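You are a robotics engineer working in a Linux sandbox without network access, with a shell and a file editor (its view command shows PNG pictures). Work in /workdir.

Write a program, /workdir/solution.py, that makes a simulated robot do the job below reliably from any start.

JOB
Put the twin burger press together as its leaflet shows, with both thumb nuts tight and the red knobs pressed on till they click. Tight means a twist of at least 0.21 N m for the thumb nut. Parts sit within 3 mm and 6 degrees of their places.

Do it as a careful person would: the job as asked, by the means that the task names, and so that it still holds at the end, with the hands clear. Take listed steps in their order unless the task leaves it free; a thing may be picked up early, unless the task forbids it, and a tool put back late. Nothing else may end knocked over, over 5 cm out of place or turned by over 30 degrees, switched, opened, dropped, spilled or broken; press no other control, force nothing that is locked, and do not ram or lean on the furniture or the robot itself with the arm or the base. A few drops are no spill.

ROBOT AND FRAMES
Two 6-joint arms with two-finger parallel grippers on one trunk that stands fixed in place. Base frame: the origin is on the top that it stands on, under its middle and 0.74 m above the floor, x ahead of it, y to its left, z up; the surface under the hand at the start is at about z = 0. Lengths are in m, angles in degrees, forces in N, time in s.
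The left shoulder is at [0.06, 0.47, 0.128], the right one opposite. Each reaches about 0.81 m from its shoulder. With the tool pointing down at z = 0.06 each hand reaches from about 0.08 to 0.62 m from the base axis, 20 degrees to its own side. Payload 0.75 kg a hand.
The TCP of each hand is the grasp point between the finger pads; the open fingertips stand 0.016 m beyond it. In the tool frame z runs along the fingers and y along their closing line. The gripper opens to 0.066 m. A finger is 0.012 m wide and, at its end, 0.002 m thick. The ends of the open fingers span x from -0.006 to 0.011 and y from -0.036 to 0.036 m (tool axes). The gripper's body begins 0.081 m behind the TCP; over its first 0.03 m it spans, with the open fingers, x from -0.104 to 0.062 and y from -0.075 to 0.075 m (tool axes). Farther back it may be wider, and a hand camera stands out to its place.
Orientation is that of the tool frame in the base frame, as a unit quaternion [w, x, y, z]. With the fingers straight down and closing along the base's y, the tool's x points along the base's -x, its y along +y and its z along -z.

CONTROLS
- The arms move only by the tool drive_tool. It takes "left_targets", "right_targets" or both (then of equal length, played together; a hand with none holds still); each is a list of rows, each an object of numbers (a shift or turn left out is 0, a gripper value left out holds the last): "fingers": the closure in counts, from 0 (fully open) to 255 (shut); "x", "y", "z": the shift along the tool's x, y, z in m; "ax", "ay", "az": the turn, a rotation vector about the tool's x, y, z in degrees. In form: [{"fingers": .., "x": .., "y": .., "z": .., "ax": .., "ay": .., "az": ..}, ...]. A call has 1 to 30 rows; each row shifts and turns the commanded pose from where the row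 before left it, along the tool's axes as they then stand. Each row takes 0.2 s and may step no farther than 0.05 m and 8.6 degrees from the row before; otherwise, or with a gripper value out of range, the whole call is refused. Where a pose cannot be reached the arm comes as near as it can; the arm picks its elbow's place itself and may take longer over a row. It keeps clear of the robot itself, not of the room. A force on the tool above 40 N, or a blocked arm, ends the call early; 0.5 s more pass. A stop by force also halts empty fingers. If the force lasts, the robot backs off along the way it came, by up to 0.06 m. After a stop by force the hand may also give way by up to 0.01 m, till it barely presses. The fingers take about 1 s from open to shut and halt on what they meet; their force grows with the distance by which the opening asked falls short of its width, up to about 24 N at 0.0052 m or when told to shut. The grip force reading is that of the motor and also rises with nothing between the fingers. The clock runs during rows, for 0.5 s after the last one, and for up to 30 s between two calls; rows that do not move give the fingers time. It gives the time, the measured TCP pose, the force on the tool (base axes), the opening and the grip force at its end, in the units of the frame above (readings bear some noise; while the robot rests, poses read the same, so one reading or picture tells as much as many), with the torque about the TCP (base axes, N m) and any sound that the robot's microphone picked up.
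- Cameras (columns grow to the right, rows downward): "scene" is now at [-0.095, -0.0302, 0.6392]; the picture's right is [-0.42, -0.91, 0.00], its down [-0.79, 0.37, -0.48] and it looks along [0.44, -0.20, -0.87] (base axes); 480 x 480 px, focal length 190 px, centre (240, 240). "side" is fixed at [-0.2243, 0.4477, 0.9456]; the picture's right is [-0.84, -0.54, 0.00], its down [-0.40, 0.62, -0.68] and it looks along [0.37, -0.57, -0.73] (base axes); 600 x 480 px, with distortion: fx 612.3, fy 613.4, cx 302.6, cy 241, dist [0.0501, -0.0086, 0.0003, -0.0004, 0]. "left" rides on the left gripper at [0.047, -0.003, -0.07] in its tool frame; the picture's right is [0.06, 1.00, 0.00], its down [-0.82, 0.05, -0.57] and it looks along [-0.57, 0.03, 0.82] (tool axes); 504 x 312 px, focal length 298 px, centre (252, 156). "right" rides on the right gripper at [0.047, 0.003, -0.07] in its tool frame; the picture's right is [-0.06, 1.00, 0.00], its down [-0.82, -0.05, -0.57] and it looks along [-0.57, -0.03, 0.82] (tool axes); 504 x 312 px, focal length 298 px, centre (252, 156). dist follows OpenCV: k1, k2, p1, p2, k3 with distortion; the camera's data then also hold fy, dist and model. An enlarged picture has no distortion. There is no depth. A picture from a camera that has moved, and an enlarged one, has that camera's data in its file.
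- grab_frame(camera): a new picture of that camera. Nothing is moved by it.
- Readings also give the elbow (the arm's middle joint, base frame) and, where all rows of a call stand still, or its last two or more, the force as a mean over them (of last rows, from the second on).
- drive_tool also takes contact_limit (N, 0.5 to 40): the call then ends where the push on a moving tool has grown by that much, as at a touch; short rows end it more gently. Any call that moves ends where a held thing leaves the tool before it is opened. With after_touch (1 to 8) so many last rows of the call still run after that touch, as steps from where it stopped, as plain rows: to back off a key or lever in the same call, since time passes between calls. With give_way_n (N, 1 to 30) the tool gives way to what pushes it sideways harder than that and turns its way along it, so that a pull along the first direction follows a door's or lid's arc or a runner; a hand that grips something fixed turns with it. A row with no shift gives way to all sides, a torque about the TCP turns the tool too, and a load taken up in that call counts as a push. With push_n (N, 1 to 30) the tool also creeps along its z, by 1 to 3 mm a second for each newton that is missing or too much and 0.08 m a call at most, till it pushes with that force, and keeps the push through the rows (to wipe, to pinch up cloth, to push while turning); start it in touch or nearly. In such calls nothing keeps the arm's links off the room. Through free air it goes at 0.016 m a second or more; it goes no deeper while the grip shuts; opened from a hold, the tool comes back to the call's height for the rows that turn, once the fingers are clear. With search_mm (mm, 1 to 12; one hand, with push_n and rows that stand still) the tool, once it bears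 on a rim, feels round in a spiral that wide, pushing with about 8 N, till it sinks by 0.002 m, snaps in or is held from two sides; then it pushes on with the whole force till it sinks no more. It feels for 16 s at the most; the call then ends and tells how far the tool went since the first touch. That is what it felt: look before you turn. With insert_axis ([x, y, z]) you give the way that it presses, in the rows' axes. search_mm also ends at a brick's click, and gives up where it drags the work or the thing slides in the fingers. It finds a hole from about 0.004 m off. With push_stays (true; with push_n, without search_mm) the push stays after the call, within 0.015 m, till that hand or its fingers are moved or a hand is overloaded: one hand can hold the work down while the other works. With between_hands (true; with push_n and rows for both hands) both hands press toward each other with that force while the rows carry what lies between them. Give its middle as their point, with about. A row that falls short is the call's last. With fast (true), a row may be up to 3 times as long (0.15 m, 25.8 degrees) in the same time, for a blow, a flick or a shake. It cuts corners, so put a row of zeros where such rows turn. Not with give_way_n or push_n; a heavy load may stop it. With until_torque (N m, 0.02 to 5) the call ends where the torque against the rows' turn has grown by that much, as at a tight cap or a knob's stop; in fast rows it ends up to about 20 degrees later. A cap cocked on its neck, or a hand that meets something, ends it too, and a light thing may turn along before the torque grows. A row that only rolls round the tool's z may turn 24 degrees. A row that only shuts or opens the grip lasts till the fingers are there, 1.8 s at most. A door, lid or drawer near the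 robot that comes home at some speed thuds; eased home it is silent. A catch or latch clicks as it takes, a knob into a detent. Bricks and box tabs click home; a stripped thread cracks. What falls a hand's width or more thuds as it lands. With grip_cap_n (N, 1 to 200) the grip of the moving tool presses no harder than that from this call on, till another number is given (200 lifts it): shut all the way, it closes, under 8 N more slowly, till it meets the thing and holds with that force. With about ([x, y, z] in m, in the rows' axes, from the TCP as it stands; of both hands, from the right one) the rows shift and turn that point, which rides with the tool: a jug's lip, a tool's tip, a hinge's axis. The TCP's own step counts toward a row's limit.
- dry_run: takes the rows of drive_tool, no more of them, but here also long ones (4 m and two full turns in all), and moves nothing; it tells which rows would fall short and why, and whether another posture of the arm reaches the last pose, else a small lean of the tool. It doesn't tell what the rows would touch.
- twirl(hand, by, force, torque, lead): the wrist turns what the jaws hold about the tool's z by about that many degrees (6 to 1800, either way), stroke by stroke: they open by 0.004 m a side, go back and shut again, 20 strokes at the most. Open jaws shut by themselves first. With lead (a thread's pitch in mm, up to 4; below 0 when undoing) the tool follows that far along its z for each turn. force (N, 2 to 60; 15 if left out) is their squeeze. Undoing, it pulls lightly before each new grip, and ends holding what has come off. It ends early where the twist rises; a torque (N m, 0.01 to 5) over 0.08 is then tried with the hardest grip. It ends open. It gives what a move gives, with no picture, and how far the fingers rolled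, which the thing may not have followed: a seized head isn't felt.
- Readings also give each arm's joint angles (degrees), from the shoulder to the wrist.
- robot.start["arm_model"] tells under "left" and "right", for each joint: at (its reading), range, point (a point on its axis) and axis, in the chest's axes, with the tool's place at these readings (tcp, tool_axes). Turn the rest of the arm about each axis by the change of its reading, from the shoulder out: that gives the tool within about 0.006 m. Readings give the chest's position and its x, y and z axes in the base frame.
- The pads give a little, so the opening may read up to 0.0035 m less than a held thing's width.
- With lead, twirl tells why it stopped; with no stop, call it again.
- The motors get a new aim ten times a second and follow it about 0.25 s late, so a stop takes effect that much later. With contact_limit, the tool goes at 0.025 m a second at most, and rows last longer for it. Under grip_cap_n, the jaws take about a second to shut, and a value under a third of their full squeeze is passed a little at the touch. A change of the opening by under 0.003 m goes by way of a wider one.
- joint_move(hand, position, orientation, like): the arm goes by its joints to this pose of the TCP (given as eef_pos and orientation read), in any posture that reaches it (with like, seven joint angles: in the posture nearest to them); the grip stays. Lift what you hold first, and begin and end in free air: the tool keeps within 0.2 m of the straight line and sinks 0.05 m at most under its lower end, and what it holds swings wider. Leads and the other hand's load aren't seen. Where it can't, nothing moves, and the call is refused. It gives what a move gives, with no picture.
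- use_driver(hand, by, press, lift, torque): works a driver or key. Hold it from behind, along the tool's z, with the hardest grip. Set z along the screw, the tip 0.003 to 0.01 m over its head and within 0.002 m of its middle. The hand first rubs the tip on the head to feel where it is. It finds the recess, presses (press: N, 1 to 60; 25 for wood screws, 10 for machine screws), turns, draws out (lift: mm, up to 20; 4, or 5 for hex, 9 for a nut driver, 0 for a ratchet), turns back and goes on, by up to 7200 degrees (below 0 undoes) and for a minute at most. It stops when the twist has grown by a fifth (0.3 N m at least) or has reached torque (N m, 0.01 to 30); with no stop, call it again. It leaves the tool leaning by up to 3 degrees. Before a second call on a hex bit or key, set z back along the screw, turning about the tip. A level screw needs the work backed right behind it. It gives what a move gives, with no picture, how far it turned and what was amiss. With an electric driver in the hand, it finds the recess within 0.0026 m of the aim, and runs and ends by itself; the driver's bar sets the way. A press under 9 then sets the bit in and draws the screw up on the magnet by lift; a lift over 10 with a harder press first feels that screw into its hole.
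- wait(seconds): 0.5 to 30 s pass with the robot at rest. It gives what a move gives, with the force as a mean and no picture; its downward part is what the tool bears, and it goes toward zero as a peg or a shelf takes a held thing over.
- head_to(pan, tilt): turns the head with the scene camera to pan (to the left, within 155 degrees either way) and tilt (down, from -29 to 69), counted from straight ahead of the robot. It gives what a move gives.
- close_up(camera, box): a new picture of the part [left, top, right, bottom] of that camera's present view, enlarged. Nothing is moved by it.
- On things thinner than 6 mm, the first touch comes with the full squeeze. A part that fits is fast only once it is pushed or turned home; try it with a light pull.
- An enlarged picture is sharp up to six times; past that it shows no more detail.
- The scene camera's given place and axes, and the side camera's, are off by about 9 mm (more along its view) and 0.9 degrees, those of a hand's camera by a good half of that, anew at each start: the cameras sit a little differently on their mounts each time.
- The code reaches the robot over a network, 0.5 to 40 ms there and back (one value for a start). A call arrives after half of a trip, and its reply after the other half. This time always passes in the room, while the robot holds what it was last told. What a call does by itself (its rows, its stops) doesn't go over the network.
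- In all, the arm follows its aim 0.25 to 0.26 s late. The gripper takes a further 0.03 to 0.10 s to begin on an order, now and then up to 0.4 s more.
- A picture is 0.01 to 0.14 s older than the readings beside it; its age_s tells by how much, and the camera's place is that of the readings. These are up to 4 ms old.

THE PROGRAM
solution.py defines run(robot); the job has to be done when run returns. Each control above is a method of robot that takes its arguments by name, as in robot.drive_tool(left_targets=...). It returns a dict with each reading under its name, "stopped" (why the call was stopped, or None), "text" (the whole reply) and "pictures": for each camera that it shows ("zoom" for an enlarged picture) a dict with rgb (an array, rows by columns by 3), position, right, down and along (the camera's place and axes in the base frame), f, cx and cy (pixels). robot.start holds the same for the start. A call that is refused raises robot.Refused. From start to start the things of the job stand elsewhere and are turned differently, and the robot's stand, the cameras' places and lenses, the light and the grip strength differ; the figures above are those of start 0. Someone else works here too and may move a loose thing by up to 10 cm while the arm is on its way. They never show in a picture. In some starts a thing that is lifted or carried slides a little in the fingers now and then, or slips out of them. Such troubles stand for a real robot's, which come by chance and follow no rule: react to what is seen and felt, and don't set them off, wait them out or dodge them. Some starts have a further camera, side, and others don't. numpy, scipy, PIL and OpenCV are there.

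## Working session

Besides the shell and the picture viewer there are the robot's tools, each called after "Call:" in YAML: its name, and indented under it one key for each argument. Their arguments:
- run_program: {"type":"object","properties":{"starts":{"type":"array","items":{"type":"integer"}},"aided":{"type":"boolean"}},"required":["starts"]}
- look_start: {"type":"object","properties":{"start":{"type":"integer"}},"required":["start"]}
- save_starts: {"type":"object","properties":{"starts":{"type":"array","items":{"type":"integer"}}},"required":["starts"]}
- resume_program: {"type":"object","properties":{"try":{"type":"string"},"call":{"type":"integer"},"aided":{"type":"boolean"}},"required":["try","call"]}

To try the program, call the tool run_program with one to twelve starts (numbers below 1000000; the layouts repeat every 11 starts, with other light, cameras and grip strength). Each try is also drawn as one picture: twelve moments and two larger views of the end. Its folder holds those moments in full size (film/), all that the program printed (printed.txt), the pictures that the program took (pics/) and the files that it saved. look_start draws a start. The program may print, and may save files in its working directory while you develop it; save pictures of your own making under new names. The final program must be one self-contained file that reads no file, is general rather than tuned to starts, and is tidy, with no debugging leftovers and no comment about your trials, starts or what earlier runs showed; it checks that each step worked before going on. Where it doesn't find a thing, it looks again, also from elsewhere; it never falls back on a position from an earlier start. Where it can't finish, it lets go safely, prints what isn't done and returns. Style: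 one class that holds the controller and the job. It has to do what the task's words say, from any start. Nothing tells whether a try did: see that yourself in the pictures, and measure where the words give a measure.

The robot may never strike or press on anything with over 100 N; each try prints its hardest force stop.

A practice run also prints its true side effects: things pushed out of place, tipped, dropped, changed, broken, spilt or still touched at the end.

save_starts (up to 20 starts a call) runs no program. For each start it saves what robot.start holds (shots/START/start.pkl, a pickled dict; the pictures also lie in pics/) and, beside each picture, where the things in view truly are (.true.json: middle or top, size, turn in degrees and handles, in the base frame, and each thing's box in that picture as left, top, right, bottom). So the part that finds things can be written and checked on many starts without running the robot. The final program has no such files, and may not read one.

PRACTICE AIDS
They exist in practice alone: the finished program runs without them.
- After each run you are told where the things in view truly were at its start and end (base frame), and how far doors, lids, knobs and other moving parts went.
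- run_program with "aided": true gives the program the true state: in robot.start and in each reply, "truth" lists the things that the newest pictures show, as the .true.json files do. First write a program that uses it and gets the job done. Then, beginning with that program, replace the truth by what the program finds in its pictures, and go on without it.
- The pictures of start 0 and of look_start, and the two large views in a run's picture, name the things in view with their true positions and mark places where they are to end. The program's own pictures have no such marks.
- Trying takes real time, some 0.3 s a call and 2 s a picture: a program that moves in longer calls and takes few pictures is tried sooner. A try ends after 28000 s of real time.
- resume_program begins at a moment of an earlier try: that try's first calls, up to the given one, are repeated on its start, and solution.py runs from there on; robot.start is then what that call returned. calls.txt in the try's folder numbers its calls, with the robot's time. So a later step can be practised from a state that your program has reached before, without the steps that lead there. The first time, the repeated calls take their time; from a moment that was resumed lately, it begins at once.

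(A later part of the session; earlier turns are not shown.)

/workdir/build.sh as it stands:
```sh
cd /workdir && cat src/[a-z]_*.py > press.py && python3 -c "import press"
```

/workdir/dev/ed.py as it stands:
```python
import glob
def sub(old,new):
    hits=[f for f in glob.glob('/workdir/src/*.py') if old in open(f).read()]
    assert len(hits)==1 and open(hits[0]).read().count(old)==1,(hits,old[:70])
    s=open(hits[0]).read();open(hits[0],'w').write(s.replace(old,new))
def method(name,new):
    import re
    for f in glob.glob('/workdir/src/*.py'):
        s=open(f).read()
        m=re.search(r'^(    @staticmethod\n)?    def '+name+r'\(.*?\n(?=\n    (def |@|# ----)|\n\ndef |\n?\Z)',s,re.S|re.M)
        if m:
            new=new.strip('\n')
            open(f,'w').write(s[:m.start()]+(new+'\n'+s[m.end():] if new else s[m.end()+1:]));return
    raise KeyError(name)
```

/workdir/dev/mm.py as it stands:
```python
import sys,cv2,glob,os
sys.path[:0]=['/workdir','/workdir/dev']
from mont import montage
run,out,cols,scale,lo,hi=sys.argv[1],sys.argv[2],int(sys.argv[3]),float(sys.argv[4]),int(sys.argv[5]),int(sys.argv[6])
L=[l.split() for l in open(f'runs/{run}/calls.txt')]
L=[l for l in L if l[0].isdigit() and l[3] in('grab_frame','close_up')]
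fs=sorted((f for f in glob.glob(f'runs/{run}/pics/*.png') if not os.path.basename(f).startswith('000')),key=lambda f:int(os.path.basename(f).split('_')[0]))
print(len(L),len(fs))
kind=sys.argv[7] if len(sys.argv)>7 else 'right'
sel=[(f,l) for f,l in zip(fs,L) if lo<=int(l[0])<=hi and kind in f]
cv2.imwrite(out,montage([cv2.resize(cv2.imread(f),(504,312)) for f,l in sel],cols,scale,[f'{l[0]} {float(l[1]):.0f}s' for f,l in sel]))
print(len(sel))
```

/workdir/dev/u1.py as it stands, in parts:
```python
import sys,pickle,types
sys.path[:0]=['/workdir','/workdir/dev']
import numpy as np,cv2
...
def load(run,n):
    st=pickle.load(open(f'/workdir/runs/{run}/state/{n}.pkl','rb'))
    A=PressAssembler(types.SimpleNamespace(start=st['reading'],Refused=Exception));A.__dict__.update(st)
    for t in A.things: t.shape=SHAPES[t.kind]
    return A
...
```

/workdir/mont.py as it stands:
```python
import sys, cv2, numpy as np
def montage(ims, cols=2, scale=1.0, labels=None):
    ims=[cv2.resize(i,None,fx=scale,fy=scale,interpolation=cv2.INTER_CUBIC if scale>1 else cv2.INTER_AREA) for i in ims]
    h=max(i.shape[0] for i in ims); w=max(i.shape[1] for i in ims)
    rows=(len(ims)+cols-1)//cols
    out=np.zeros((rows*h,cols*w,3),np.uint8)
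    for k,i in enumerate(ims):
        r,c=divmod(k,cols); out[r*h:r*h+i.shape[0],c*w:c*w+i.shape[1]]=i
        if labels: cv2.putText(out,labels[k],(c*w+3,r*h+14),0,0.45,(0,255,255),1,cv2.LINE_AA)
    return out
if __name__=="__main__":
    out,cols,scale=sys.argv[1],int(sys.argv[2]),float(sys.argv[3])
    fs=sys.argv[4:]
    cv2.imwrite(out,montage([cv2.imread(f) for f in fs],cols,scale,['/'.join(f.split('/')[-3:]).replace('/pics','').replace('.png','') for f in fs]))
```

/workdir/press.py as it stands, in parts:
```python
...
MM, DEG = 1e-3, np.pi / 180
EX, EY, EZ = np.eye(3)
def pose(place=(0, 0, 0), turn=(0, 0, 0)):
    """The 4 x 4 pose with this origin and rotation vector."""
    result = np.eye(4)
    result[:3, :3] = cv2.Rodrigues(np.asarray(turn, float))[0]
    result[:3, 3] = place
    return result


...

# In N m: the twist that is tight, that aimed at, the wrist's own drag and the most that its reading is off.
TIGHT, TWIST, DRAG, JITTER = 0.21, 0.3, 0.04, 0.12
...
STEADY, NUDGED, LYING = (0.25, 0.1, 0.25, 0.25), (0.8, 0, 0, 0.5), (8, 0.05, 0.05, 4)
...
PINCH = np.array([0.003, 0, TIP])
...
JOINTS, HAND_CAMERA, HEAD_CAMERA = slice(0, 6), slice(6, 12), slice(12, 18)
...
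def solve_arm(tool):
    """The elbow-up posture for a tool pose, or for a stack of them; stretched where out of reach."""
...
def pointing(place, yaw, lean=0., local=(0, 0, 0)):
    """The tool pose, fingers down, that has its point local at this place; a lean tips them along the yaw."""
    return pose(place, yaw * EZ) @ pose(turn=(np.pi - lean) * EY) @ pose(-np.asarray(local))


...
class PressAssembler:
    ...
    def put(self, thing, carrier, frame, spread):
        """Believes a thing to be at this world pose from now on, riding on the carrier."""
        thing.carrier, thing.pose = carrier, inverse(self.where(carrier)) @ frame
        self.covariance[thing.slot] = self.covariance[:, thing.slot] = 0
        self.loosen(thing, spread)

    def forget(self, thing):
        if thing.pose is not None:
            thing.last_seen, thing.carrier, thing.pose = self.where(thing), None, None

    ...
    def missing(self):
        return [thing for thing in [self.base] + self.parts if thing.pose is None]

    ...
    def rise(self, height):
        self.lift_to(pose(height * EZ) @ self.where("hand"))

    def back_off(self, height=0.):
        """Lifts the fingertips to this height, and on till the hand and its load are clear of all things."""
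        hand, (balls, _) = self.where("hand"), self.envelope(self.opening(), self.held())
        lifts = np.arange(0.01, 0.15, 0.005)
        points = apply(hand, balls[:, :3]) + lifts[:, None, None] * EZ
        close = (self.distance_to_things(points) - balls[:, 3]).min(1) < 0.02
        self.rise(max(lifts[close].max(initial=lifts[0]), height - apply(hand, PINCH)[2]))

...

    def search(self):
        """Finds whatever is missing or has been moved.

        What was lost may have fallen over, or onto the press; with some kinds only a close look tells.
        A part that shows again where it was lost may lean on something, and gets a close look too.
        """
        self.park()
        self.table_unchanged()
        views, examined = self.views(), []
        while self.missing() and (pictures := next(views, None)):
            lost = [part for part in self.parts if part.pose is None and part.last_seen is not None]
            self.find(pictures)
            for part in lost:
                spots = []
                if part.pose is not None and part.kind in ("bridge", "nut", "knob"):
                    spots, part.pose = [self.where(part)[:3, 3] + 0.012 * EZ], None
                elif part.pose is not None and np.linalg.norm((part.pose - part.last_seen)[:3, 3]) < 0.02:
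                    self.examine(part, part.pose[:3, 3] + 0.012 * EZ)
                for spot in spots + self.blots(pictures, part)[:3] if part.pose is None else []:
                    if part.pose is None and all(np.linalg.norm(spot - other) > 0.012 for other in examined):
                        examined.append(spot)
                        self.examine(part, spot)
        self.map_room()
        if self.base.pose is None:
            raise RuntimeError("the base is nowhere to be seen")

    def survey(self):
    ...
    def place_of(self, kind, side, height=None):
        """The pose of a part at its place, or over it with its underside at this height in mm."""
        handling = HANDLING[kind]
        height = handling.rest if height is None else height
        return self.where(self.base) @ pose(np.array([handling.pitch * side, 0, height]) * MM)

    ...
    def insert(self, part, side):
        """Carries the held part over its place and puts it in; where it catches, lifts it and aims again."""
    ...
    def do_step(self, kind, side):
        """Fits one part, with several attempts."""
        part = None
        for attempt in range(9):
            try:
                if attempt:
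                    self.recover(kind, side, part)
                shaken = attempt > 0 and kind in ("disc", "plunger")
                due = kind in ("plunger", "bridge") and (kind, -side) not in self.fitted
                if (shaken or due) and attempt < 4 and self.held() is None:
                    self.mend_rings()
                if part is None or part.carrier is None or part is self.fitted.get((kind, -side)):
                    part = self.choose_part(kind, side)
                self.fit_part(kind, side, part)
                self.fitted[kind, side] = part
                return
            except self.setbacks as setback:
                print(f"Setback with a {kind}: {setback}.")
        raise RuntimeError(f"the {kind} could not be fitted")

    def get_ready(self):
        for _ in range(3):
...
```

Call:
run_program:
  starts: [111,112,113,114,115,116,117,118,119,120,121]

```text
start 111: the program ran to its end; ended at 1039 s after 836 calls; force stops 0; side effects: none; picture: runs/070_start111/film.png
truly, at the start (base frame, m): press base middle [0.26, -0.176, 0.051], turned -92.0 degrees; press bridge middle [0.058, -0.16, 0.005], turned 148.0 degrees; mould ring middle [0.278, 0.097, 0.016], turned 138.0 degrees; mould disc middle [0.385, 0.095, 0.005], turned -8.0 degrees; press plunger middle [0.173, -0.36, 0.047], turned 40.0 degrees; mould ring middle [0.397, -0.037, 0.016], turned 97.0 degrees; mould disc middle [0.191, 0.076, 0.005], turned -98.0 degrees; press plunger middle [0.231, -0.479, 0.047], turned -174.0 degrees; thumb nut middle [0.047, -0.338, 0.008], turned -101.0 degrees; push knob middle [0.301, -0.332, 0.013], turned -109.0 degrees; thumb nut middle [0.347, -0.194, 0.008], turned 27.0 degrees; push knob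 middle [0.352, -0.465, 0.013], turned 35.0 degrees; pump spout middle [0.369, 0.178, 0.011], turned -90.0 degrees; pump spout middle [0.259, 0.178, 0.011], turned -90.0 degrees; pump barrel middle [0.369, 0.265, 0.067], turned 90.0 degrees; pump barrel middle [0.321, 0.265, 0.067], turned 90.0 degrees
truly, at the end (base frame, m): press base middle [0.258, -0.176, 0.051], turned -93.0 degrees; press bridge middle [0.259, -0.177, 0.085], turned 87.0 degrees; mould ring middle [0.26, -0.14, 0.033], turned 127.0 degrees; mould disc middle [0.26, -0.14, 0.022], turned 162.0 degrees; press plunger middle [0.26, -0.141, 0.074], turned 127.0 degrees; mould ring middle [0.257, -0.213, 0.033], turned 102.0 degrees; mould disc middle [0.256, -0.213, 0.022], turned -116.0 degrees; press plunger middle [0.258, -0.213, 0.074], turned -106.0 degrees; thumb nut middle [0.255, -0.264, 0.097], turned -143.0 degrees; push knob middle [0.26, -0.141, 0.125], turned -173.0 degrees; thumb nut middle [0.262, -0.088, 0.097], turned -102.0 degrees; push knob middle [0.258, -0.213, 0.125], turned 103.0 degrees; pump stand middle [0.283, 0.41, 0.02], turned -90.0 degrees; pump barrel middle [0.321, 0.265, 0.067], turned 90.0 degrees; pump barrel middle [0.369, 0.265, 0.067], turned 90.0 degrees; pump plunger middle [0.273, 0.265, 0.061], turned 90.0 degrees
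The press is put together.

start 112: the program ran to its end; ended at 965 s after 814 calls; force stops 0; side effects: none; picture: runs/070_start112/film.png
truly, at the start (base frame, m): press base middle [0.34, -0.202, 0.051], turned 96.0 degrees; press bridge middle [0.037, -0.3, 0.005], turned 86.0 degrees; mould ring middle [0.149, -0.043, 0.016], turned -151.0 degrees; mould disc middle [0.224, -0.186, 0.005], turned -105.0 degrees; press plunger middle [0.16, -0.573, 0.047], turned -58.0 degrees; mould ring middle [0.22, 0.054, 0.016], turned -176.0 degrees; mould disc middle [0.394, 0.007, 0.005], turned -170.0 degrees; press plunger middle [0.165, -0.402, 0.047], turned 108.0 degrees; thumb nut middle [0.486, -0.439, 0.008], turned -6.0 degrees; push knob middle [0.2, -0.334, 0.013], turned -147.0 degrees; thumb nut middle [0.39, -0.478, 0.008], turned -165.0 degrees; push knob middle [0.326, -0.507, 0.013], turned 119.0 degrees; mustard jar middle [0.34, 0.515, 0.053], turned -93.0 degrees; ketchup jar middle [0.24, 0.515, 0.053], turned -86.0 degrees; pump stand middle [0.333, 0.36, 0.02], turned -90.0 degrees; screw collar middle [0.325, 0.603, 0.009], turned 90.0 degrees
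truly, at the end (base frame, m): press base middle [0.335, -0.204, 0.051], turned 96.0 degrees; press bridge middle [0.334, -0.205, 0.085], turned 96.0 degrees; mould ring middle [0.338, -0.241, 0.033], turned -178.0 degrees; mould disc middle [0.338, -0.24, 0.022], turned -111.0 degrees; press plunger middle [0.339, -0.24, 0.074], turned -93.0 degrees; mould ring middle [0.331, -0.168, 0.033], turned 70.0 degrees; mould disc middle [0.33, -0.169, 0.022], turned 75.0 degrees; press plunger middle [0.331, -0.169, 0.074], turned 28.0 degrees; thumb nut middle [0.326, -0.117, 0.097], turned -116.0 degrees; push knob middle [0.331, -0.169, 0.125], turned 100.0 degrees; thumb nut middle [0.344, -0.292, 0.097], turned -110.0 degrees; push knob middle [0.339, -0.24, 0.125], turned -154.0 degrees; mustard jar middle [0.34, 0.515, 0.053], turned -93.0 degrees; ketchup jar middle [0.24, 0.515, 0.053], turned -86.0 degrees; pump stand middle [0.333, 0.36, 0.02], turned -90.0 degrees; screw collar middle [0.325, 0.603, 0.009], turned 90.0 degrees
The press is put together.

start 113: the program ran to its end; ended at 980 s after 796 calls; force stops 0; side effects: none; picture: runs/070_start113/film.png
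truly, at the start (base frame, m): press base middle [0.239, -0.25, 0.051], turned -85.0 degrees; press bridge middle [0.316, 0.026, 0.005], turned -33.0 degrees; mould ring middle [0.359, -0.244, 0.016], turned -102.0 degrees; mould disc middle [0.095, 0.016, 0.005], turned 113.0 degrees; press plunger middle [0.268, -0.455, 0.047], turned 170.0 degrees; mould ring middle [0.082, -0.3, 0.016], turned 158.0 degrees; mould disc middle [0.087, -0.132, 0.005], turned 146.0 degrees; press plunger middle [0.375, -0.145, 0.047], turned 161.0 degrees; thumb nut middle [0.184, -0.514, 0.008], turned 81.0 degrees; push knob middle [0.335, -0.368, 0.013], turned -174.0 degrees; thumb nut middle [0.304, -0.531, 0.008], turned 118.0 degrees; push knob middle [0.37, -0.449, 0.013], turned 3.0 degrees; mustard jar middle [0.29, 0.565, 0.053], turned -93.0 degrees; pump stand middle [0.283, 0.41, 0.02], turned -90.0 degrees; sauce pump leaflet middle [0.599, 0.41, 0.133], turned -90.0 degrees; pump barrel middle [0.369, 0.265, 0.067], turned 90.0 degrees
truly, at the end (base frame, m): press base middle [0.238, -0.25, 0.051], turned -85.0 degrees; press bridge middle [0.238, -0.25, 0.085], turned -85.0 degrees; mould ring middle [0.235, -0.214, 0.033], turned 173.0 degrees; mould disc middle [0.234, -0.214, 0.022], turned -53.0 degrees; press plunger middle [0.241, -0.285, 0.074], turned -145.0 degrees; mould ring middle [0.242, -0.286, 0.033], turned 144.0 degrees; mould disc middle [0.242, -0.287, 0.022], turned 146.0 degrees; press plunger middle [0.235, -0.214, 0.074], turned 46.0 degrees; thumb nut middle [0.23, -0.162, 0.097], turned 76.0 degrees; push knob middle [0.235, -0.214, 0.125], turned 101.0 degrees; thumb nut middle [0.246, -0.337, 0.097], turned 62.0 degrees; push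 knob middle [0.241, -0.285, 0.125], turned 28.0 degrees; mustard jar middle [0.29, 0.565, 0.053], turned -93.0 degrees; pump stand middle [0.283, 0.41, 0.02], turned -90.0 degrees; sauce pump leaflet middle [0.599, 0.41, 0.133], turned -90.0 degrees; pump barrel middle [0.369, 0.265, 0.067], turned 90.0 degrees
The press is put together.

start 114: the program ran to its end; ended at 1070 s after 837 calls; force stops 0; side effects: none; picture: runs/070_start114/film.png
truly, at the start (base frame, m): press base middle [0.192, -0.173, 0.051], turned -16.0 degrees; press bridge middle [0.398, -0.017, 0.005], turned -87.0 degrees; mould ring middle [0.357, -0.303, 0.016], turned 26.0 degrees; mould disc middle [0.32, 0.099, 0.005], turned 172.0 degrees; press plunger middle [0.212, -0.021, 0.047], turned -147.0 degrees; mould ring middle [0.328, 0.001, 0.016], turned -100.0 degrees; mould disc middle [0.22, 0.095, 0.005], turned 48.0 degrees; press plunger middle [0.108, -0.301, 0.047], turned -123.0 degrees; thumb nut middle [0.005, -0.355, 0.008], turned -100.0 degrees; push knob middle [0.495, -0.429, 0.013], turned -101.0 degrees; thumb nut middle [0.323, -0.485, 0.008], turned -38.0 degrees; push knob middle [0.198, -0.426, 0.013], turned -134.0 degrees; mustard jar middle [0.34, 0.565, 0.053], turned -93.0 degrees; pump stand middle [0.332, 0.41, 0.02], turned -90.0 degrees; pump barrel middle [0.419, 0.265, 0.067], turned 90.0 degrees; pump barrel middle [0.371, 0.265, 0.067], turned 90.0 degrees
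truly, at the end (base frame, m): press base middle [0.191, -0.175, 0.051], turned -17.0 degrees; press bridge middle [0.191, -0.176, 0.085], turned 164.0 degrees; mould ring middle [0.226, -0.186, 0.033], turned 120.0 degrees; mould disc middle [0.157, -0.165, 0.022], turned 115.0 degrees; press plunger middle [0.226, -0.186, 0.074], turned -73.0 degrees; mould ring middle [0.156, -0.165, 0.033], turned -137.0 degrees; mould disc middle [0.226, -0.186, 0.022], turned 115.0 degrees; press plunger middle [0.157, -0.165, 0.074], turned -29.0 degrees; thumb nut middle [0.107, -0.15, 0.097], turned 107.0 degrees; push knob middle [0.226, -0.186, 0.125], turned 123.0 degrees; thumb nut middle [0.276, -0.2, 0.097], turned 69.0 degrees; push knob middle [0.157, -0.165, 0.125], turned -161.0 degrees; mustard jar middle [0.34, 0.565, 0.053], turned -93.0 degrees; pump stand middle [0.332, 0.41, 0.02], turned -90.0 degrees; pump barrel middle [0.419, 0.265, 0.067], turned 90.0 degrees; pump barrel middle [0.371, 0.265, 0.067], turned 90.0 degrees
The press is put together.

start 115: the program ran to its end; ended at 4291 s after 2153 calls; force stops 0; side effects: none; picture: runs/070_start115/film.png
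truly, at the start (base frame, m): press base middle [0.223, -0.216, 0.051], turned -5.0 degrees; press bridge middle [0.408, -0.284, 0.005], turned -75.0 degrees; mould ring middle [0.074, -0.094, 0.016], turned 93.0 degrees; mould disc middle [0.195, 0.071, 0.005], turned 80.0 degrees; press plunger middle [0.148, -0.379, 0.047], turned -83.0 degrees; mould ring middle [0.24, -0.064, 0.016], turned -153.0 degrees; mould disc middle [0.396, -0.114, 0.005], turned 85.0 degrees; press plunger middle [0.387, -0.47, 0.047], turned 87.0 degrees; thumb nut middle [0.234, -0.309, 0.008], turned 92.0 degrees; push knob middle [0.195, -0.507, 0.013], turned -141.0 degrees; thumb nut middle [0.255, -0.419, 0.008], turned 137.0 degrees; push knob middle [0.405, -0.585, 0.013], turned -40.0 degrees; mustard jar middle [0.34, 0.515, 0.053], turned -93.0 degrees; pump stand middle [0.333, 0.36, 0.02], turned -90.0 degrees; pump barrel middle [0.419, 0.215, 0.067], turned 90.0 degrees; pump barrel middle [0.371, 0.215, 0.067], turned 90.0 degrees
truly, at the end (base frame, m): press base middle [0.222, -0.217, 0.051], turned -5.0 degrees; press bridge middle [0.222, -0.216, 0.085], turned 175.0 degrees; mould ring middle [0.247, -0.316, 0.023], turned 116.0 degrees; mould disc middle [0.258, -0.22, 0.022], turned -99.0 degrees; press plunger middle [0.186, -0.214, 0.074], turned -117.0 degrees; mould ring middle [0.258, -0.22, 0.033], turned -72.0 degrees; mould disc middle [0.187, -0.214, 0.022], turned 93.0 degrees; press plunger middle [0.258, -0.22, 0.074], turned -119.0 degrees; thumb nut middle [0.233, -0.33, 0.008], turned 80.0 degrees; push knob middle [0.195, -0.507, 0.013], turned -141.0 degrees; thumb nut middle [0.135, -0.21, 0.097], turned 112.0 degrees; push knob middle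 [0.405, -0.585, 0.013], turned -40.0 degrees; mustard jar middle [0.34, 0.515, 0.053], turned -93.0 degrees; pump stand middle [0.333, 0.36, 0.02], turned -90.0 degrees; pump barrel middle [0.419, 0.215, 0.067], turned 90.0 degrees; pump barrel middle [0.371, 0.215, 0.067], turned 90.0 degrees
Setback with a disc: the arm stopped: stopped in row 16 (right hand): the held thing left the tool; the commanded pose is now the measured one.
Setback with a plunger: the base is not where it was.
Setback with a nut: the nut is not where it was.
Setback with a nut: the nut is not where it was.
Setback with a nut: the nut is not where it was.
Setback with a nut: the nut is not where it was.
Setback with a nut: the nut is not where it was.
Setback with a nut: the nut is not where it was.
Setback with a nut: the nut is not where it was.
Setback with a nut: the nut is not where it was.
Setback with a nut: the nut is not where it was.
Giving up: the nut could not be fitted.
Not fitted: nut, knob, knob.

start 116: the program ran to its end; ended at 1052 s after 847 calls; force stops 0; side effects: none; picture: runs/070_start116/film.png
truly, at the start (base frame, m): press base middle [0.303, -0.265, 0.051], turned -93.0 degrees; press bridge middle [0.212, -0.268, 0.005], turned -89.0 degrees; mould ring middle [0.319, -0.104, 0.016], turned 90.0 degrees; mould disc middle [0.289, -0.005, 0.005], turned 26.0 degrees; press plunger middle [0.311, -0.502, 0.047], turned 116.0 degrees; mould ring middle [0.101, -0.288, 0.016], turned 144.0 degrees; mould disc middle [0.15, 0.115, 0.005], turned -43.0 degrees; press plunger middle [0.158, -0.548, 0.047], turned -123.0 degrees; thumb nut middle [0.401, -0.219, 0.008], turned -122.0 degrees; push knob middle [0.399, -0.364, 0.013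], turned 172.0 degrees; thumb nut middle [0.361, -0.42, 0.008], turned -23.0 degrees; push knob middle [0.499, -0.457, 0.013], turned 34.0 degrees; pump spout middle [0.309, 0.128, 0.011], turned -90.0 degrees; pump plunger middle [0.275, 0.215, 0.061], turned 90.0 degrees; valve ball middle [0.217, 0.167, 0.019], turned 90.0 degrees; pump plunger middle [0.323, 0.215, 0.061], turned 90.0 degrees
truly, at the end (base frame, m): press base middle [0.3, -0.265, 0.051], turned -92.0 degrees; press bridge middle [0.301, -0.265, 0.085], turned -92.0 degrees; mould ring middle [0.3, -0.301, 0.033], turned 98.0 degrees; mould disc middle [0.299, -0.3, 0.022], turned -1.0 degrees; press plunger middle [0.303, -0.228, 0.074], turned 55.0 degrees; mould ring middle [0.302, -0.229, 0.033], turned -2.0 degrees; mould disc middle [0.302, -0.229, 0.022], turned 127.0 degrees; press plunger middle [0.3, -0.3, 0.074], turned -14.0 degrees; thumb nut middle [0.304, -0.177, 0.097], turned 106.0 degrees; push knob middle [0.303, -0.228, 0.125], turned 69.0 degrees; thumb nut middle [0.297, -0.353, 0.097], turned 2.0 degrees; push knob middle [0.3, -0.3, 0.125], turned 103.0 degrees; mustard jar middle [0.34, 0.515, 0.053], turned -93.0 degrees; ketchup jar middle [0.24, 0.515, 0.053], turned -86.0 degrees; pump stand middle [0.333, 0.36, 0.02], turned -90.0 degrees; drip pan middle [0.216, 0.36, 0.008], turned -92.0 degrees
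Setback with a ring: the ring is not where it was.
Setback with a plunger: the fingers met something at the plunger.
The press is put together.

start 117: the program ran to its end; ended at 1004 s after 812 calls; force stops 0; side effects: none; picture: runs/070_start117/film.png
truly, at the start (base frame, m): press base middle [0.306, -0.248, 0.051], turned -95.0 degrees; press bridge middle [0.203, -0.233, 0.005], turned -88.0 degrees; mould ring middle [0.071, -0.191, 0.016], turned 72.0 degrees; mould disc middle [0.234, -0.063, 0.005], turned 45.0 degrees; press plunger middle [0.517, -0.5, 0.047], turned 49.0 degrees; mould ring middle [0.415, -0.185, 0.016], turned -125.0 degrees; mould disc middle [0.358, 0.071, 0.005], turned 88.0 degrees; press plunger middle [0.421, -0.475, 0.047], turned 48.0 degrees; thumb nut middle [0.219, -0.429, 0.008], turned 157.0 degrees; push knob middle [0.415, -0.279, 0.013], turned 158.0 degrees; thumb nut middle [0.43, -0.342, 0.008], turned -112.0 degrees; push knob middle [0.248, -0.572, 0.013], turned -147.0 degrees; pump spout middle [0.309, 0.128, 0.011], turned -90.0 degrees; pump plunger middle [0.275, 0.215, 0.061], turned 90.0 degrees; pump plunger middle [0.323, 0.215, 0.061], turned 90.0 degrees; pump barrel middle [0.371, 0.215, 0.067], turned 90.0 degrees
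truly, at the end (base frame, m): press base middle [0.305, -0.248, 0.051], turned -95.0 degrees; press bridge middle [0.306, -0.248, 0.085], turned -95.0 degrees; mould ring middle [0.309, -0.212, 0.033], turned -69.0 degrees; mould disc middle [0.302, -0.283, 0.022], turned 80.0 degrees; press plunger middle [0.303, -0.283, 0.074], turned 104.0 degrees; mould ring middle [0.303, -0.284, 0.033], turned -120.0 degrees; mould disc middle [0.309, -0.212, 0.022], turned -94.0 degrees; press plunger middle [0.309, -0.211, 0.074], turned -30.0 degrees; thumb nut middle [0.298, -0.336, 0.097], turned -144.0 degrees; push knob middle [0.309, -0.211, 0.125], turned 51.0 degrees; thumb nut middle [0.312, -0.161, 0.097], turned 138.0 degrees; push knob middle [0.303, -0.283, 0.125], turned -143.0 degrees; pump stand middle [0.333, 0.36, 0.02], turned -90.0 degrees; drip pan middle [0.216, 0.36, 0.008], turned -92.0 degrees; pump barrel middle [0.371, 0.215, 0.067], turned 90.0 degrees; pump plunger middle [0.323, 0.215, 0.061], turned 90.0 degrees
Setback with a nut: the nut is not where it was.
The press is put together.

start 118: the program ran to its end; ended at 947 s after 774 calls; force stops 0; side effects: none; picture: runs/070_start118/film.png
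truly, at the start (base frame, m): press base middle [0.211, -0.104, 0.051], turned 1.0 degrees; press bridge middle [0.085, -0.288, 0.005], turned 87.0 degrees; mould ring middle [0.39, -0.023, 0.016], turned -26.0 degrees; mould disc middle [0.432, -0.178, 0.005], turned 141.0 degrees; press plunger middle [0.312, -0.355, 0.047], turned 84.0 degrees; mould ring middle [0.437, -0.334, 0.016], turned 105.0 degrees; mould disc middle [0.297, 0.008, 0.005], turned 84.0 degrees; press plunger middle [0.23, -0.541, 0.047], turned -53.0 degrees; thumb nut middle [0.457, -0.443, 0.008], turned -173.0 degrees; push knob middle [0.184, -0.352, 0.013], turned 67.0 degrees; thumb nut middle [0.201, -0.442, 0.008], turned 54.0 degrees; push knob middle [0.3, -0.28, 0.013], turned -126.0 degrees; mustard jar middle [0.34, 0.515, 0.053], turned -93.0 degrees; pump stand middle [0.333, 0.36, 0.02], turned -90.0 degrees; ketchup jar middle [0.24, 0.515, 0.053], turned -86.0 degrees; pump barrel middle [0.419, 0.215, 0.067], turned 90.0 degrees
truly, at the end (base frame, m): press base middle [0.211, -0.108, 0.051], turned 0.0 degrees; press bridge middle [0.21, -0.109, 0.085], turned 0.0 degrees; mould ring middle [0.175, -0.108, 0.033], turned -47.0 degrees; mould disc middle [0.247, -0.108, 0.022], turned -111.0 degrees; press plunger middle [0.175, -0.108, 0.074], turned 74.0 degrees; mould ring middle [0.247, -0.108, 0.033], turned -135.0 degrees; mould disc middle [0.175, -0.109, 0.022], turned 62.0 degrees; press plunger middle [0.247, -0.109, 0.074], turned 128.0 degrees; thumb nut middle [0.299, -0.109, 0.097], turned -35.0 degrees; push knob middle [0.247, -0.109, 0.125], turned 148.0 degrees; thumb nut middle [0.123, -0.108, 0.097], turned 39.0 degrees; push knob middle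 [0.175, -0.108, 0.125], turned -146.0 degrees; mustard jar middle [0.34, 0.515, 0.053], turned -93.0 degrees; pump stand middle [0.333, 0.36, 0.02], turned -90.0 degrees; ketchup jar middle [0.24, 0.515, 0.053], turned -86.0 degrees; pump barrel middle [0.419, 0.215, 0.067], turned 90.0 degrees
The press is put together.

start 119: the program ran to its end; ended at 982 s after 800 calls; force stops 0; side effects: none; picture: runs/070_start119/film.png
truly, at the start (base frame, m): press base middle [0.333, -0.275, 0.051], turned -86.0 degrees; press bridge middle [0.093, -0.167, 0.005], turned 143.0 degrees; mould ring middle [0.515, 0.013, 0.016], turned 21.0 degrees; mould disc middle [0.311, 0.075, 0.005], turned -96.0 degrees; press plunger middle [0.224, -0.427, 0.047], turned 34.0 degrees; mould ring middle [0.288, -0.062, 0.016], turned 100.0 degrees; mould disc middle [0.125, -0.038, 0.005], turned -168.0 degrees; press plunger middle [0.392, -0.506, 0.047], turned 88.0 degrees; thumb nut middle [0.265, -0.515, 0.008], turned 14.0 degrees; push knob middle [0.157, -0.296, 0.013], turned -99.0 degrees; thumb nut middle [0.244, -0.353, 0.008], turned -115.0 degrees; push knob middle [0.378, -0.429, 0.013], turned -95.0 degrees; mustard jar middle [0.34, 0.565, 0.053], turned -93.0 degrees; pump stand middle [0.333, 0.41, 0.02], turned -90.0 degrees; ketchup jar middle [0.24, 0.565, 0.053], turned -86.0 degrees; pump barrel middle [0.419, 0.265, 0.067], turned 90.0 degrees
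truly, at the end (base frame, m): press base middle [0.33, -0.275, 0.051], turned -85.0 degrees; press bridge middle [0.33, -0.275, 0.085], turned 95.0 degrees; mould ring middle [0.327, -0.239, 0.033], turned -45.0 degrees; mould disc middle [0.327, -0.239, 0.022], turned 120.0 degrees; press plunger middle [0.327, -0.238, 0.074], turned -51.0 degrees; mould ring middle [0.334, -0.311, 0.033], turned 95.0 degrees; mould disc middle [0.334, -0.31, 0.022], turned 146.0 degrees; press plunger middle [0.334, -0.31, 0.074], turned 133.0 degrees; thumb nut middle [0.338, -0.362, 0.097], turned 18.0 degrees; push knob middle [0.327, -0.238, 0.125], turned 127.0 degrees; thumb nut middle [0.323, -0.187, 0.097], turned -34.0 degrees; push knob middle [0.334, -0.31, 0.125], turned -3.0 degrees; mustard jar middle [0.34, 0.565, 0.053], turned -93.0 degrees; pump stand middle [0.333, 0.41, 0.02], turned -90.0 degrees; ketchup jar middle [0.24, 0.565, 0.053], turned -86.0 degrees; pump barrel middle [0.419, 0.265, 0.067], turned 90.0 degrees
The press is put together.

start 120: the program ran to its end; ended at 1102 s after 895 calls; force stops 0; side effects: none; picture: runs/070_start120/film.png
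truly, at the start (base frame, m): press base middle [0.252, -0.171, 0.051], turned -92.0 degrees; press bridge middle [0.147, -0.105, 0.005], turned 84.0 degrees; mould ring middle [0.355, -0.075, 0.016], turned -170.0 degrees; mould disc middle [0.092, 0.12, 0.005], turned 26.0 degrees; press plunger middle [0.195, -0.537, 0.047], turned 153.0 degrees; mould ring middle [0.37, -0.266, 0.016], turned -102.0 degrees; mould disc middle [0.059, -0.254, 0.005], turned 1.0 degrees; press plunger middle [0.379, -0.415, 0.047], turned -69.0 degrees; thumb nut middle [0.207, -0.35, 0.008], turned 175.0 degrees; push knob middle [0.357, -0.524, 0.013], turned -105.0 degrees; thumb nut middle [0.19, -0.454, 0.008], turned -88.0 degrees; push knob middle [0.459, -0.457, 0.013], turned 162.0 degrees; sauce pump leaflet middle [0.599, 0.41, 0.133], turned -90.0 degrees; pump stand middle [0.283, 0.41, 0.02], turned -90.0 degrees; pump barrel middle [0.369, 0.265, 0.067], turned 90.0 degrees; pump barrel middle [0.321, 0.265, 0.067], turned 90.0 degrees
truly, at the end (base frame, m): press base middle [0.25, -0.172, 0.051], turned -93.0 degrees; press bridge middle [0.25, -0.173, 0.085], turned 87.0 degrees; mould ring middle [0.253, -0.136, 0.033], turned 88.0 degrees; mould disc middle [0.252, -0.135, 0.022], turned 159.0 degrees; press plunger middle [0.249, -0.208, 0.074], turned -121.0 degrees; mould ring middle [0.248, -0.208, 0.033], turned -85.0 degrees; mould disc middle [0.249, -0.208, 0.022], turned -17.0 degrees; press plunger middle [0.253, -0.136, 0.074], turned -152.0 degrees; thumb nut middle [0.255, -0.084, 0.097], turned 76.0 degrees; push knob middle [0.249, -0.208, 0.125], turned -100.0 degrees; thumb nut middle [0.246, -0.26, 0.097], turned -64.0 degrees; push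 knob middle [0.253, -0.136, 0.125], turned 89.0 degrees; sauce pump leaflet middle [0.599, 0.41, 0.133], turned -90.0 degrees; pump stand middle [0.283, 0.41, 0.02], turned -90.0 degrees; pump barrel middle [0.369, 0.265, 0.067], turned 90.0 degrees; pump barrel middle [0.321, 0.265, 0.067], turned 90.0 degrees
Setback with a disc: the fingers missed the disc.
The press is put together.

start 121: the program ran to its end; ended at 1015 s after 830 calls; force stops 0; side effects: none; picture: runs/070_start121/film.png
truly, at the start (base frame, m): press base middle [0.265, -0.21, 0.051], turned -90.0 degrees; press bridge middle [0.089, -0.279, 0.005], turned -180.0 degrees; mould ring middle [0.319, 0.08, 0.016], turned -7.0 degrees; mould disc middle [0.33, -0.006, 0.005], turned 10.0 degrees; press plunger middle [0.136, -0.077, 0.047], turned 132.0 degrees; mould ring middle [0.159, 0.114, 0.016], turned -7.0 degrees; mould disc middle [0.109, -0.2, 0.005], turned -34.0 degrees; press plunger middle [0.235, -0.411, 0.047], turned -27.0 degrees; thumb nut middle [0.318, -0.45, 0.008], turned -168.0 degrees; push knob middle [0.382, -0.3, 0.013], turned -65.0 degrees; thumb nut middle [0.036, -0.345, 0.008], turned -17.0 degrees; push knob middle [0.403, -0.405, 0.013], turned 122.0 degrees; sauce pump leaflet middle [0.599, 0.41, 0.133], turned -90.0 degrees; pump stand middle [0.283, 0.41, 0.02], turned -90.0 degrees; pump barrel middle [0.369, 0.265, 0.067], turned 90.0 degrees; pump barrel middle [0.321, 0.265, 0.067], turned 90.0 degrees
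truly, at the end (base frame, m): press base middle [0.263, -0.21, 0.051], turned -91.0 degrees; press bridge middle [0.262, -0.211, 0.085], turned -91.0 degrees; mould ring middle [0.262, -0.246, 0.033], turned 50.0 degrees; mould disc middle [0.264, -0.175, 0.022], turned 87.0 degrees; press plunger middle [0.263, -0.247, 0.074], turned -136.0 degrees; mould ring middle [0.264, -0.175, 0.033], turned -41.0 degrees; mould disc middle [0.263, -0.246, 0.022], turned -15.0 degrees; press plunger middle [0.263, -0.175, 0.074], turned -119.0 degrees; thumb nut middle [0.262, -0.298, 0.097], turned -120.0 degrees; push knob middle [0.263, -0.175, 0.125], turned -167.0 degrees; thumb nut middle [0.264, -0.123, 0.097], turned 64.0 degrees; push knob middle [0.263, -0.247, 0.125], turned 142.0 degrees; sauce pump leaflet middle [0.599, 0.41, 0.133], turned -90.0 degrees; pump stand middle [0.283, 0.41, 0.02], turned -90.0 degrees; pump barrel middle [0.369, 0.265, 0.067], turned 90.0 degrees; pump barrel middle [0.321, 0.265, 0.067], turned 90.0 degrees
Setback with a plunger: the plunger is not where it was.
The press is put together.
```

```bash
cd /workdir; python3 - <<'E'
L=[l.split() for l in open('/workdir/runs/070_start115/calls.txt')]
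s=''
for l in L[130:560]:
    c={'drive_tool':'d','grab_frame':'G','close_up':'z','dry_run':'?','joint_move':'J','head_to':'H'}.get(l[3],l[3])
    s+= (f' [{l[0]}]' if c=='G' else c)
print(s)
E
python3 dev/mm.py 070_start115 m1.png 6 0.48 120 480
```

```text
dddddd [137]z?d [141]zzd [145]zzddddd [153]zzddd [159]zd?d [164]zzd [168]zddddddd [177]z?d [181]zddddddddddd?d [196]zzd [200]zddddddddd [211]z?ddddd?d [221]z?d [225]z?d [229]z?d [233]z?dd [238]zdzzzzzzz?d [250]zzd?d [256]zzd [260]zddddddd [269]z?dd [274]zzd [278]zzdddddddddddd [293]zzddd [299]z?d [303]zzd?d [309]zzd [313]zdddddddddddddd [329]z?d [333]zddddddddd?d [346]zzd [350]zddddddddddd [363]?d [366]zd [369]zddddddd [378]zd [381]ddzzzzzzz?d [393]z?d [397]z?dd [402]z?dd [407]z?d [411]z?dd [416]z?d [420]z?d [424]z?dd [429]z?d [433]?d [436]z?d [440]z?dd [445]z?d [449]z?d [453]z?dd [458]z?d [462]z?d [466]z?dd [471]z?d [475]?d [478]z?d [482]z?dd [487]z?d [491]z?d [495]z?dd [500]z?dd [505]z?d [509]z?dd [514]z?dd [519]zd [522]zddddddddd [533]zddd [538]zd?d [543]zzd [547]zddddddddd [558]?d
897 897
60
```

View /workdir/m1.png

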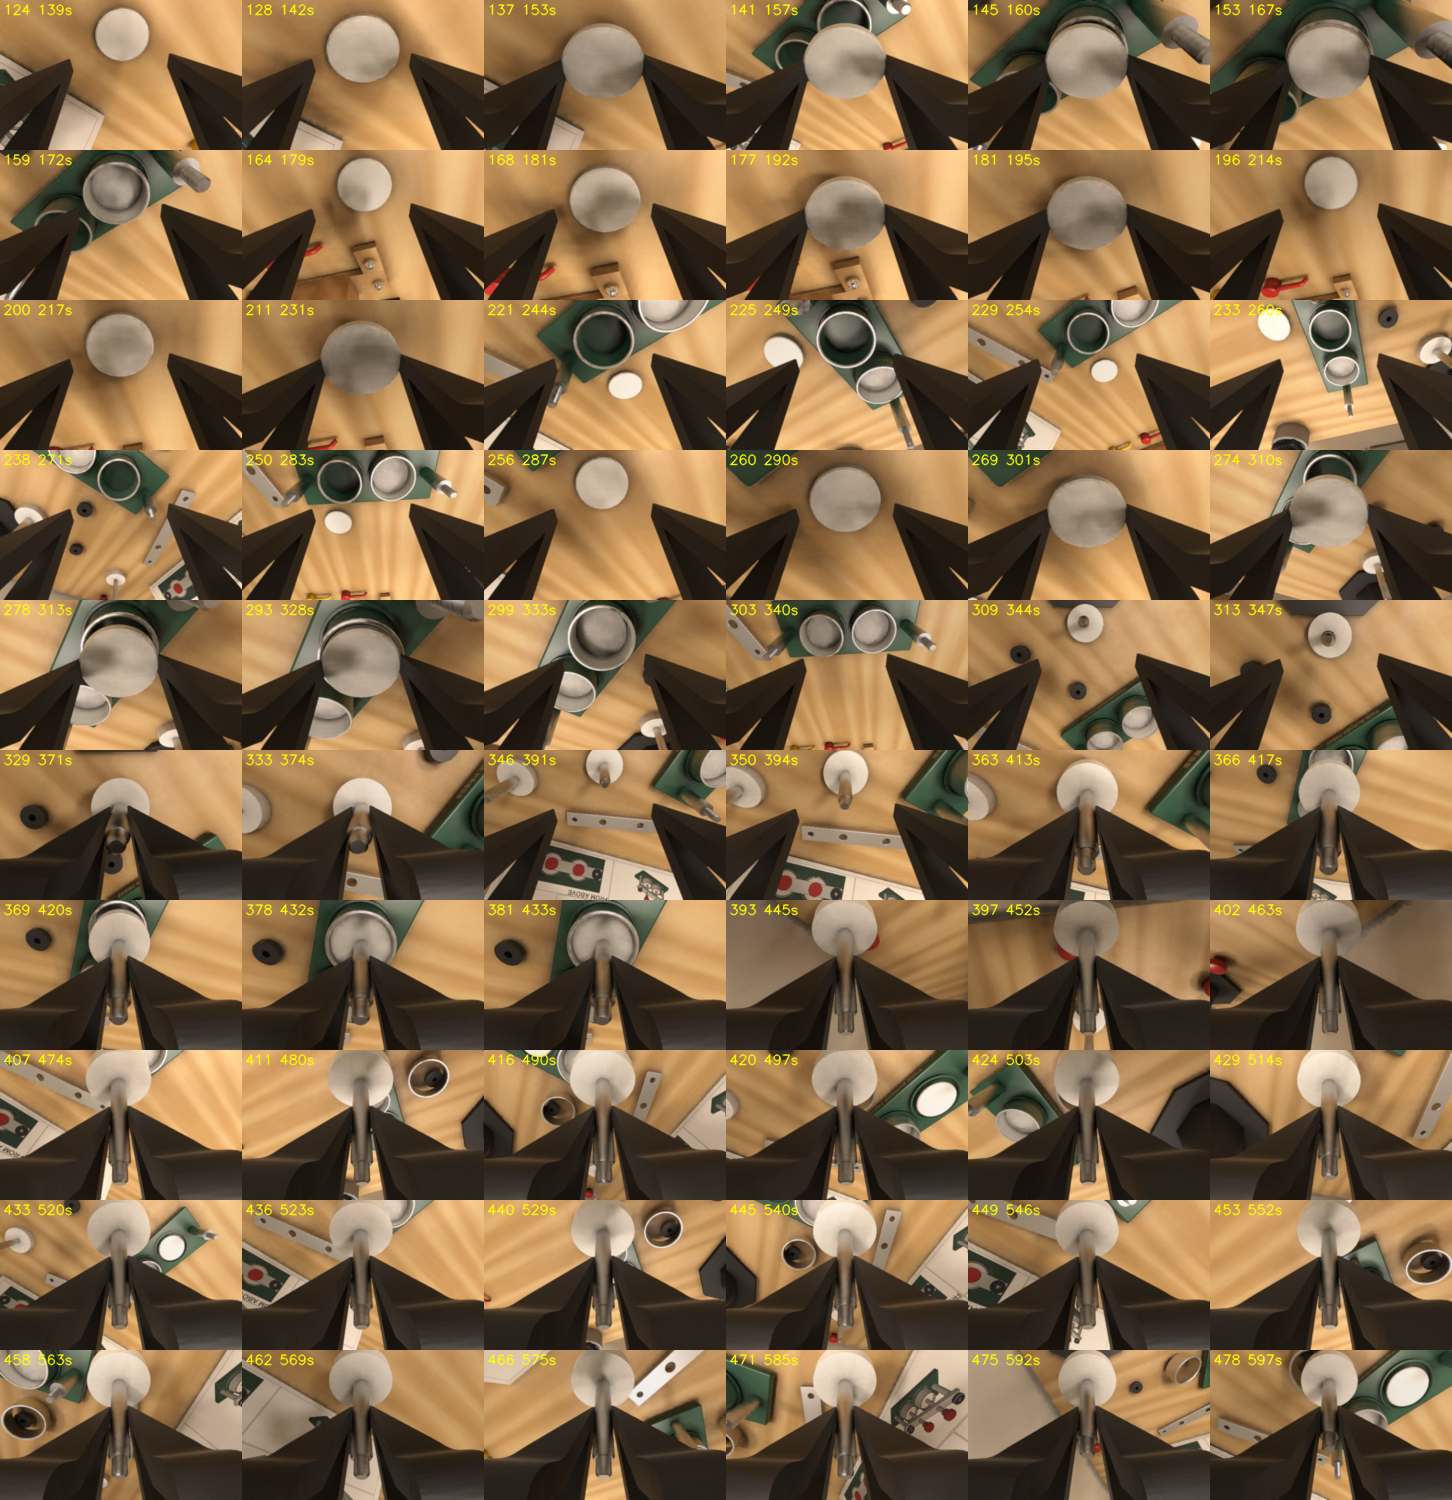

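```bash
cd /workdir; for d in runs/070_start* runs/065_start10[0-3] runs/065_start107; do echo $d $(stat -c %y $d/pics/000_scene.png | cut -c12-19) $(stat -c %y $d/film.png | cut -c12-19) $(stat -c %y $d/solution.py | cut -c12-19); done; nproc; uptime; grep -n "def back_off" -A8 solution.py; grep -n "back_off" solution.py
```

```text
runs/070_start111 00:00:00 00:00:00 15:52:05
runs/070_start112 00:00:00 00:00:00 15:51:41
runs/070_start113 00:00:00 00:00:00 15:51:40
runs/070_start114 00:00:00 00:00:00 15:51:40
runs/070_start115 00:00:00 00:00:00 15:51:40
runs/070_start116 00:00:00 00:00:00 15:52:30
runs/070_start117 00:00:00 00:00:00 15:52:28
runs/070_start118 00:00:00 00:00:00 15:52:06
runs/070_start119 00:00:00 00:00:00 15:52:01
runs/070_start120 00:00:00 00:00:00 15:52:04
runs/070_start121 00:00:00 00:00:00 15:52:23
runs/065_start100 00:00:00 00:00:00 14:29:56
runs/065_start101 00:00:00 00:00:00 14:30:29
runs/065_start102 00:00:00 00:00:00 14:29:57
runs/065_start103 00:00:00 00:00:00 14:30:31
runs/065_start107 00:00:00 00:00:00 14:30:00
2
 17:17:25 up 22:20,  0 users,  load average: 0.19, 0.24, 0.26
944:    def back_off(self, height=0.):
945-        """Lifts the fingertips to this height, and on till the hand and its load are clear of all things."""
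946-        hand, (balls, _) = self.where("hand"), self.envelope(self.opening(), self.held())
947-        lifts = np.arange(0.01, 0.15, 0.005)
948-        points = apply(hand, balls[:, :3]) + lifts[:, None, None] * EZ
949-        close = (self.distance_to_things(points) - balls[:, 3]).min(1) < 0.02
950-        self.rise(max(lifts[close].max(initial=lifts[0]), height - apply(hand, PINCH)[2]))
951-
952-    def pressing(self):
944:    def back_off(self, height=0.):
1392:        self.back_off()
1424:        self.back_off(top[2] + 0.03)
1679:            self.back_off(height)
1682:            self.back_off()
```

```bash
cd /workdir; for d in runs/070_start* runs/065_start10[0-7] runs/064_start9[0-2]; do echo $d $(stat -c '%z' $d/solution.py | cut -c12-19) $(stat -c '%z' $d/printed.txt | cut -c12-19) $(stat -c '%z' $d/calls.txt | cut -c12-19) $(stat -c '%z' $d/film.png | cut -c12-19) $(stat -c '%y' $d | cut -c12-19); done; for d in runs/05[0-9]_start* runs/04[0-9]_start*; do [ -f $d/log.txt ] && echo $d $(tail -1 $d/log.txt | sed 's/.*real//' | cut -c1-7) $(wc -l < $d/calls.txt); done | tail -22
```

```text
runs/070_start111 15:52:05 16:12:32 16:13:01 16:13:01 16:13:01
runs/070_start112 15:51:41 16:11:37 16:12:15 16:12:15 16:12:15
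runs/070_start113 15:51:40 16:12:06 16:12:39 16:12:39 16:12:39
runs/070_start114 15:51:40 16:12:52 16:13:22 16:13:22 16:13:22
runs/070_start115 15:51:40 17:14:39 17:16:05 17:16:05 17:16:05
runs/070_start116 15:52:30 16:12:24 16:12:54 16:12:54 16:12:54
runs/070_start117 15:52:28 16:11:58 16:12:30 16:12:30 16:12:30
runs/070_start118 15:52:06 16:10:37 16:11:05 16:11:05 16:11:05
runs/070_start119 15:52:01 16:10:55 16:11:24 16:11:24 16:11:24
runs/070_start120 15:52:04 16:13:20 16:14:00 16:14:00 16:14:00
runs/070_start121 15:52:23 16:12:24 16:13:00 16:13:00 16:13:01
runs/065_start100 14:29:56 15:02:10 15:02:41 15:02:41 15:02:42
runs/065_start101 14:30:29 15:00:18 15:00:47 15:00:47 15:00:47
runs/065_start102 14:29:57 14:58:32 14:59:04 14:59:04 14:59:05
runs/065_start103 14:30:31 14:59:15 14:59:48 14:59:48 14:59:48
runs/065_start104 14:29:23 14:58:25 14:58:58 14:58:58 14:58:58
runs/065_start105 14:30:38 14:55:52 14:56:23 14:56:23 14:56:24
runs/065_start106 14:29:23 14:56:16 14:56:48 14:56:48 14:56:52
runs/065_start107 14:30:00 15:17:02 15:17:52 15:17:52 15:17:52
runs/064_start90 13:58:24 14:25:48 14:26:33 14:26:33 14:26:34
runs/064_start91 13:58:54 14:20:59 14:21:41 14:21:41 14:21:42
runs/064_start92 13:58:51 14:22:43 14:23:32 14:23:32 14:23:32
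runs/056_start77 190.15 567
runs/057_start13 1256.7 1702
runs/058_start13 76.155 1151
runs/059_start67 1236.7 854
runs/059_start68 1157.8 765
runs/059_start70 1353.0 955
runs/040_start6 36.865 458
runs/041_start6 301.32 934
runs/042_start6 70.897 362
runs/043_start6 123.44 378
runs/044_start7 257.60 339
runs/045_start8 951.58 592
runs/046_start7 43.408 189
runs/047_start8 246.43 160
runs/048_start11 1708.8 979
runs/048_start12 2140.6 1142
runs/048_start13 2064.9 1190
runs/048_start14 1762.2 944
runs/048_start15 1521.2 876
runs/048_start16 1872.1 1056
runs/048_start17 2093.5 1124
runs/048_start18 4319.0 3176
```

```bash
cd /workdir; for d in runs/049_start* runs/060_start* runs/064_start* runs/065_start* runs/070_start*; do echo "$(tail -1 $d/calls.txt | awk '{print int($2)}') $(tail -1 $d/printed.txt | cut -c1-12) $(basename $d)"; done | sort -n | tail -12
```

```text
1173 The press is 065_start103
1198 The press is 065_start101
1202 The press is 065_start100
1209 Not fitted:  060_start78
1216 The press is 064_start90
1216 The press is 065_start109
1287 The press is 060_start79
1295 The press is 049_start67
1314 Not fitted:  060_start80
1348 The press is 049_start70
2017 Not fitted:  065_start107
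4291 Not fitted:  070_start115
```

```bash
cd /workdir; python3 - <<'E'
import sys
sys.path.insert(0,'dev')
from ed import *
sub('''        """Lifts the fingertips to this height, and on till the hand and its load are clear of all things."""
''','''        """Lifts the fingertips to this height, and on till the hand and its load are clear of all things.

        While the press is lost from view it may be anywhere, so they rise above its top.
        """
''')
sub('''        self.rise(max(lifts[close]''','''        if self.base.pose is None:
            close |= points[..., 2].min(1) < PRESS_TOP
        self.rise(max(lifts[close]''')
sub('''# In N m: the twist that is tight''','''# The height that clears the finished press, and the time in s after which a setback ends the job.
PRESS_TOP, PATIENCE = 0.14, 2200

# In N m: the twist that is tight''')
sub('''        while self.missing() and (pictures''','''        while self.missing() and not self.overdue() and (pictures''')
sub('''    def search(self):
''','''    def overdue(self):
        return self.reading["clock"] > PATIENCE

    def search(self):
''')
sub('''                print(f"Setback with a {kind}: {setback}.")
''','''                print(f"Setback with a {kind}: {setback}.")
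                if self.overdue():
                    break
''')
E
sh build.sh; awk 'length>120' press.py; diff keep_v7.py press.py
python3 - <<'E'
import sys,glob
sys.path[:0]=['/workdir','/workdir/dev']
from u1 import *
import os
n=sorted(int(os.path.basename(f)[:-4]) for f in glob.glob('runs/069_start107/state/*.pkl'))[0]
A=load('069_start107',n)
print('overdue',A.overdue(),A.reading['clock'])
part=[p for p in A.parts if p.kind=='plunger'][0]
place=A.place_of('plunger',-1)
tool=place@pose(53*MM*EZ)@pointing(0,0,0,PINCH)
q=solve_arm(tool)-A.errors[JOINTS];A.posture=lambda:q;A.opening=lambda:.011
A.put(part,'hand',place,STEADY)
A.rise=lambda h:print('rise',round(h,3))
A.back_off();A.forget(A.base);A.back_off()
E
cp press.py solution.py; cp press.py keep_v8.py; python3 -m py_compile solution.py
```

```text
175a176,178
> # The height that clears the finished press, and the time in s after which a setback ends the job.
> PRESS_TOP, PATIENCE = 0.14, 2200
> 
945c948,951
<         """Lifts the fingertips to this height, and on till the hand and its load are clear of all things."""
---
>         """Lifts the fingertips to this height, and on till the hand and its load are clear of all things.
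> 
>         While the press is lost from view it may be anywhere, so they rise above its top.
>         """
949a956,957
>         if self.base.pose is None:
>             close |= points[..., 2].min(1) < PRESS_TOP
1139a1148,1150
>     def overdue(self):
>         return self.reading["clock"] > PATIENCE
> 
1149c1160
<         while self.missing() and (pictures := next(views, None)):
---
>         while self.missing() and not self.overdue() and (pictures := next(views, None)):
1745a1757,1758
>                 if self.overdue():
>                     break
overdue False 503.8
rise 0.06
rise 0.11
```

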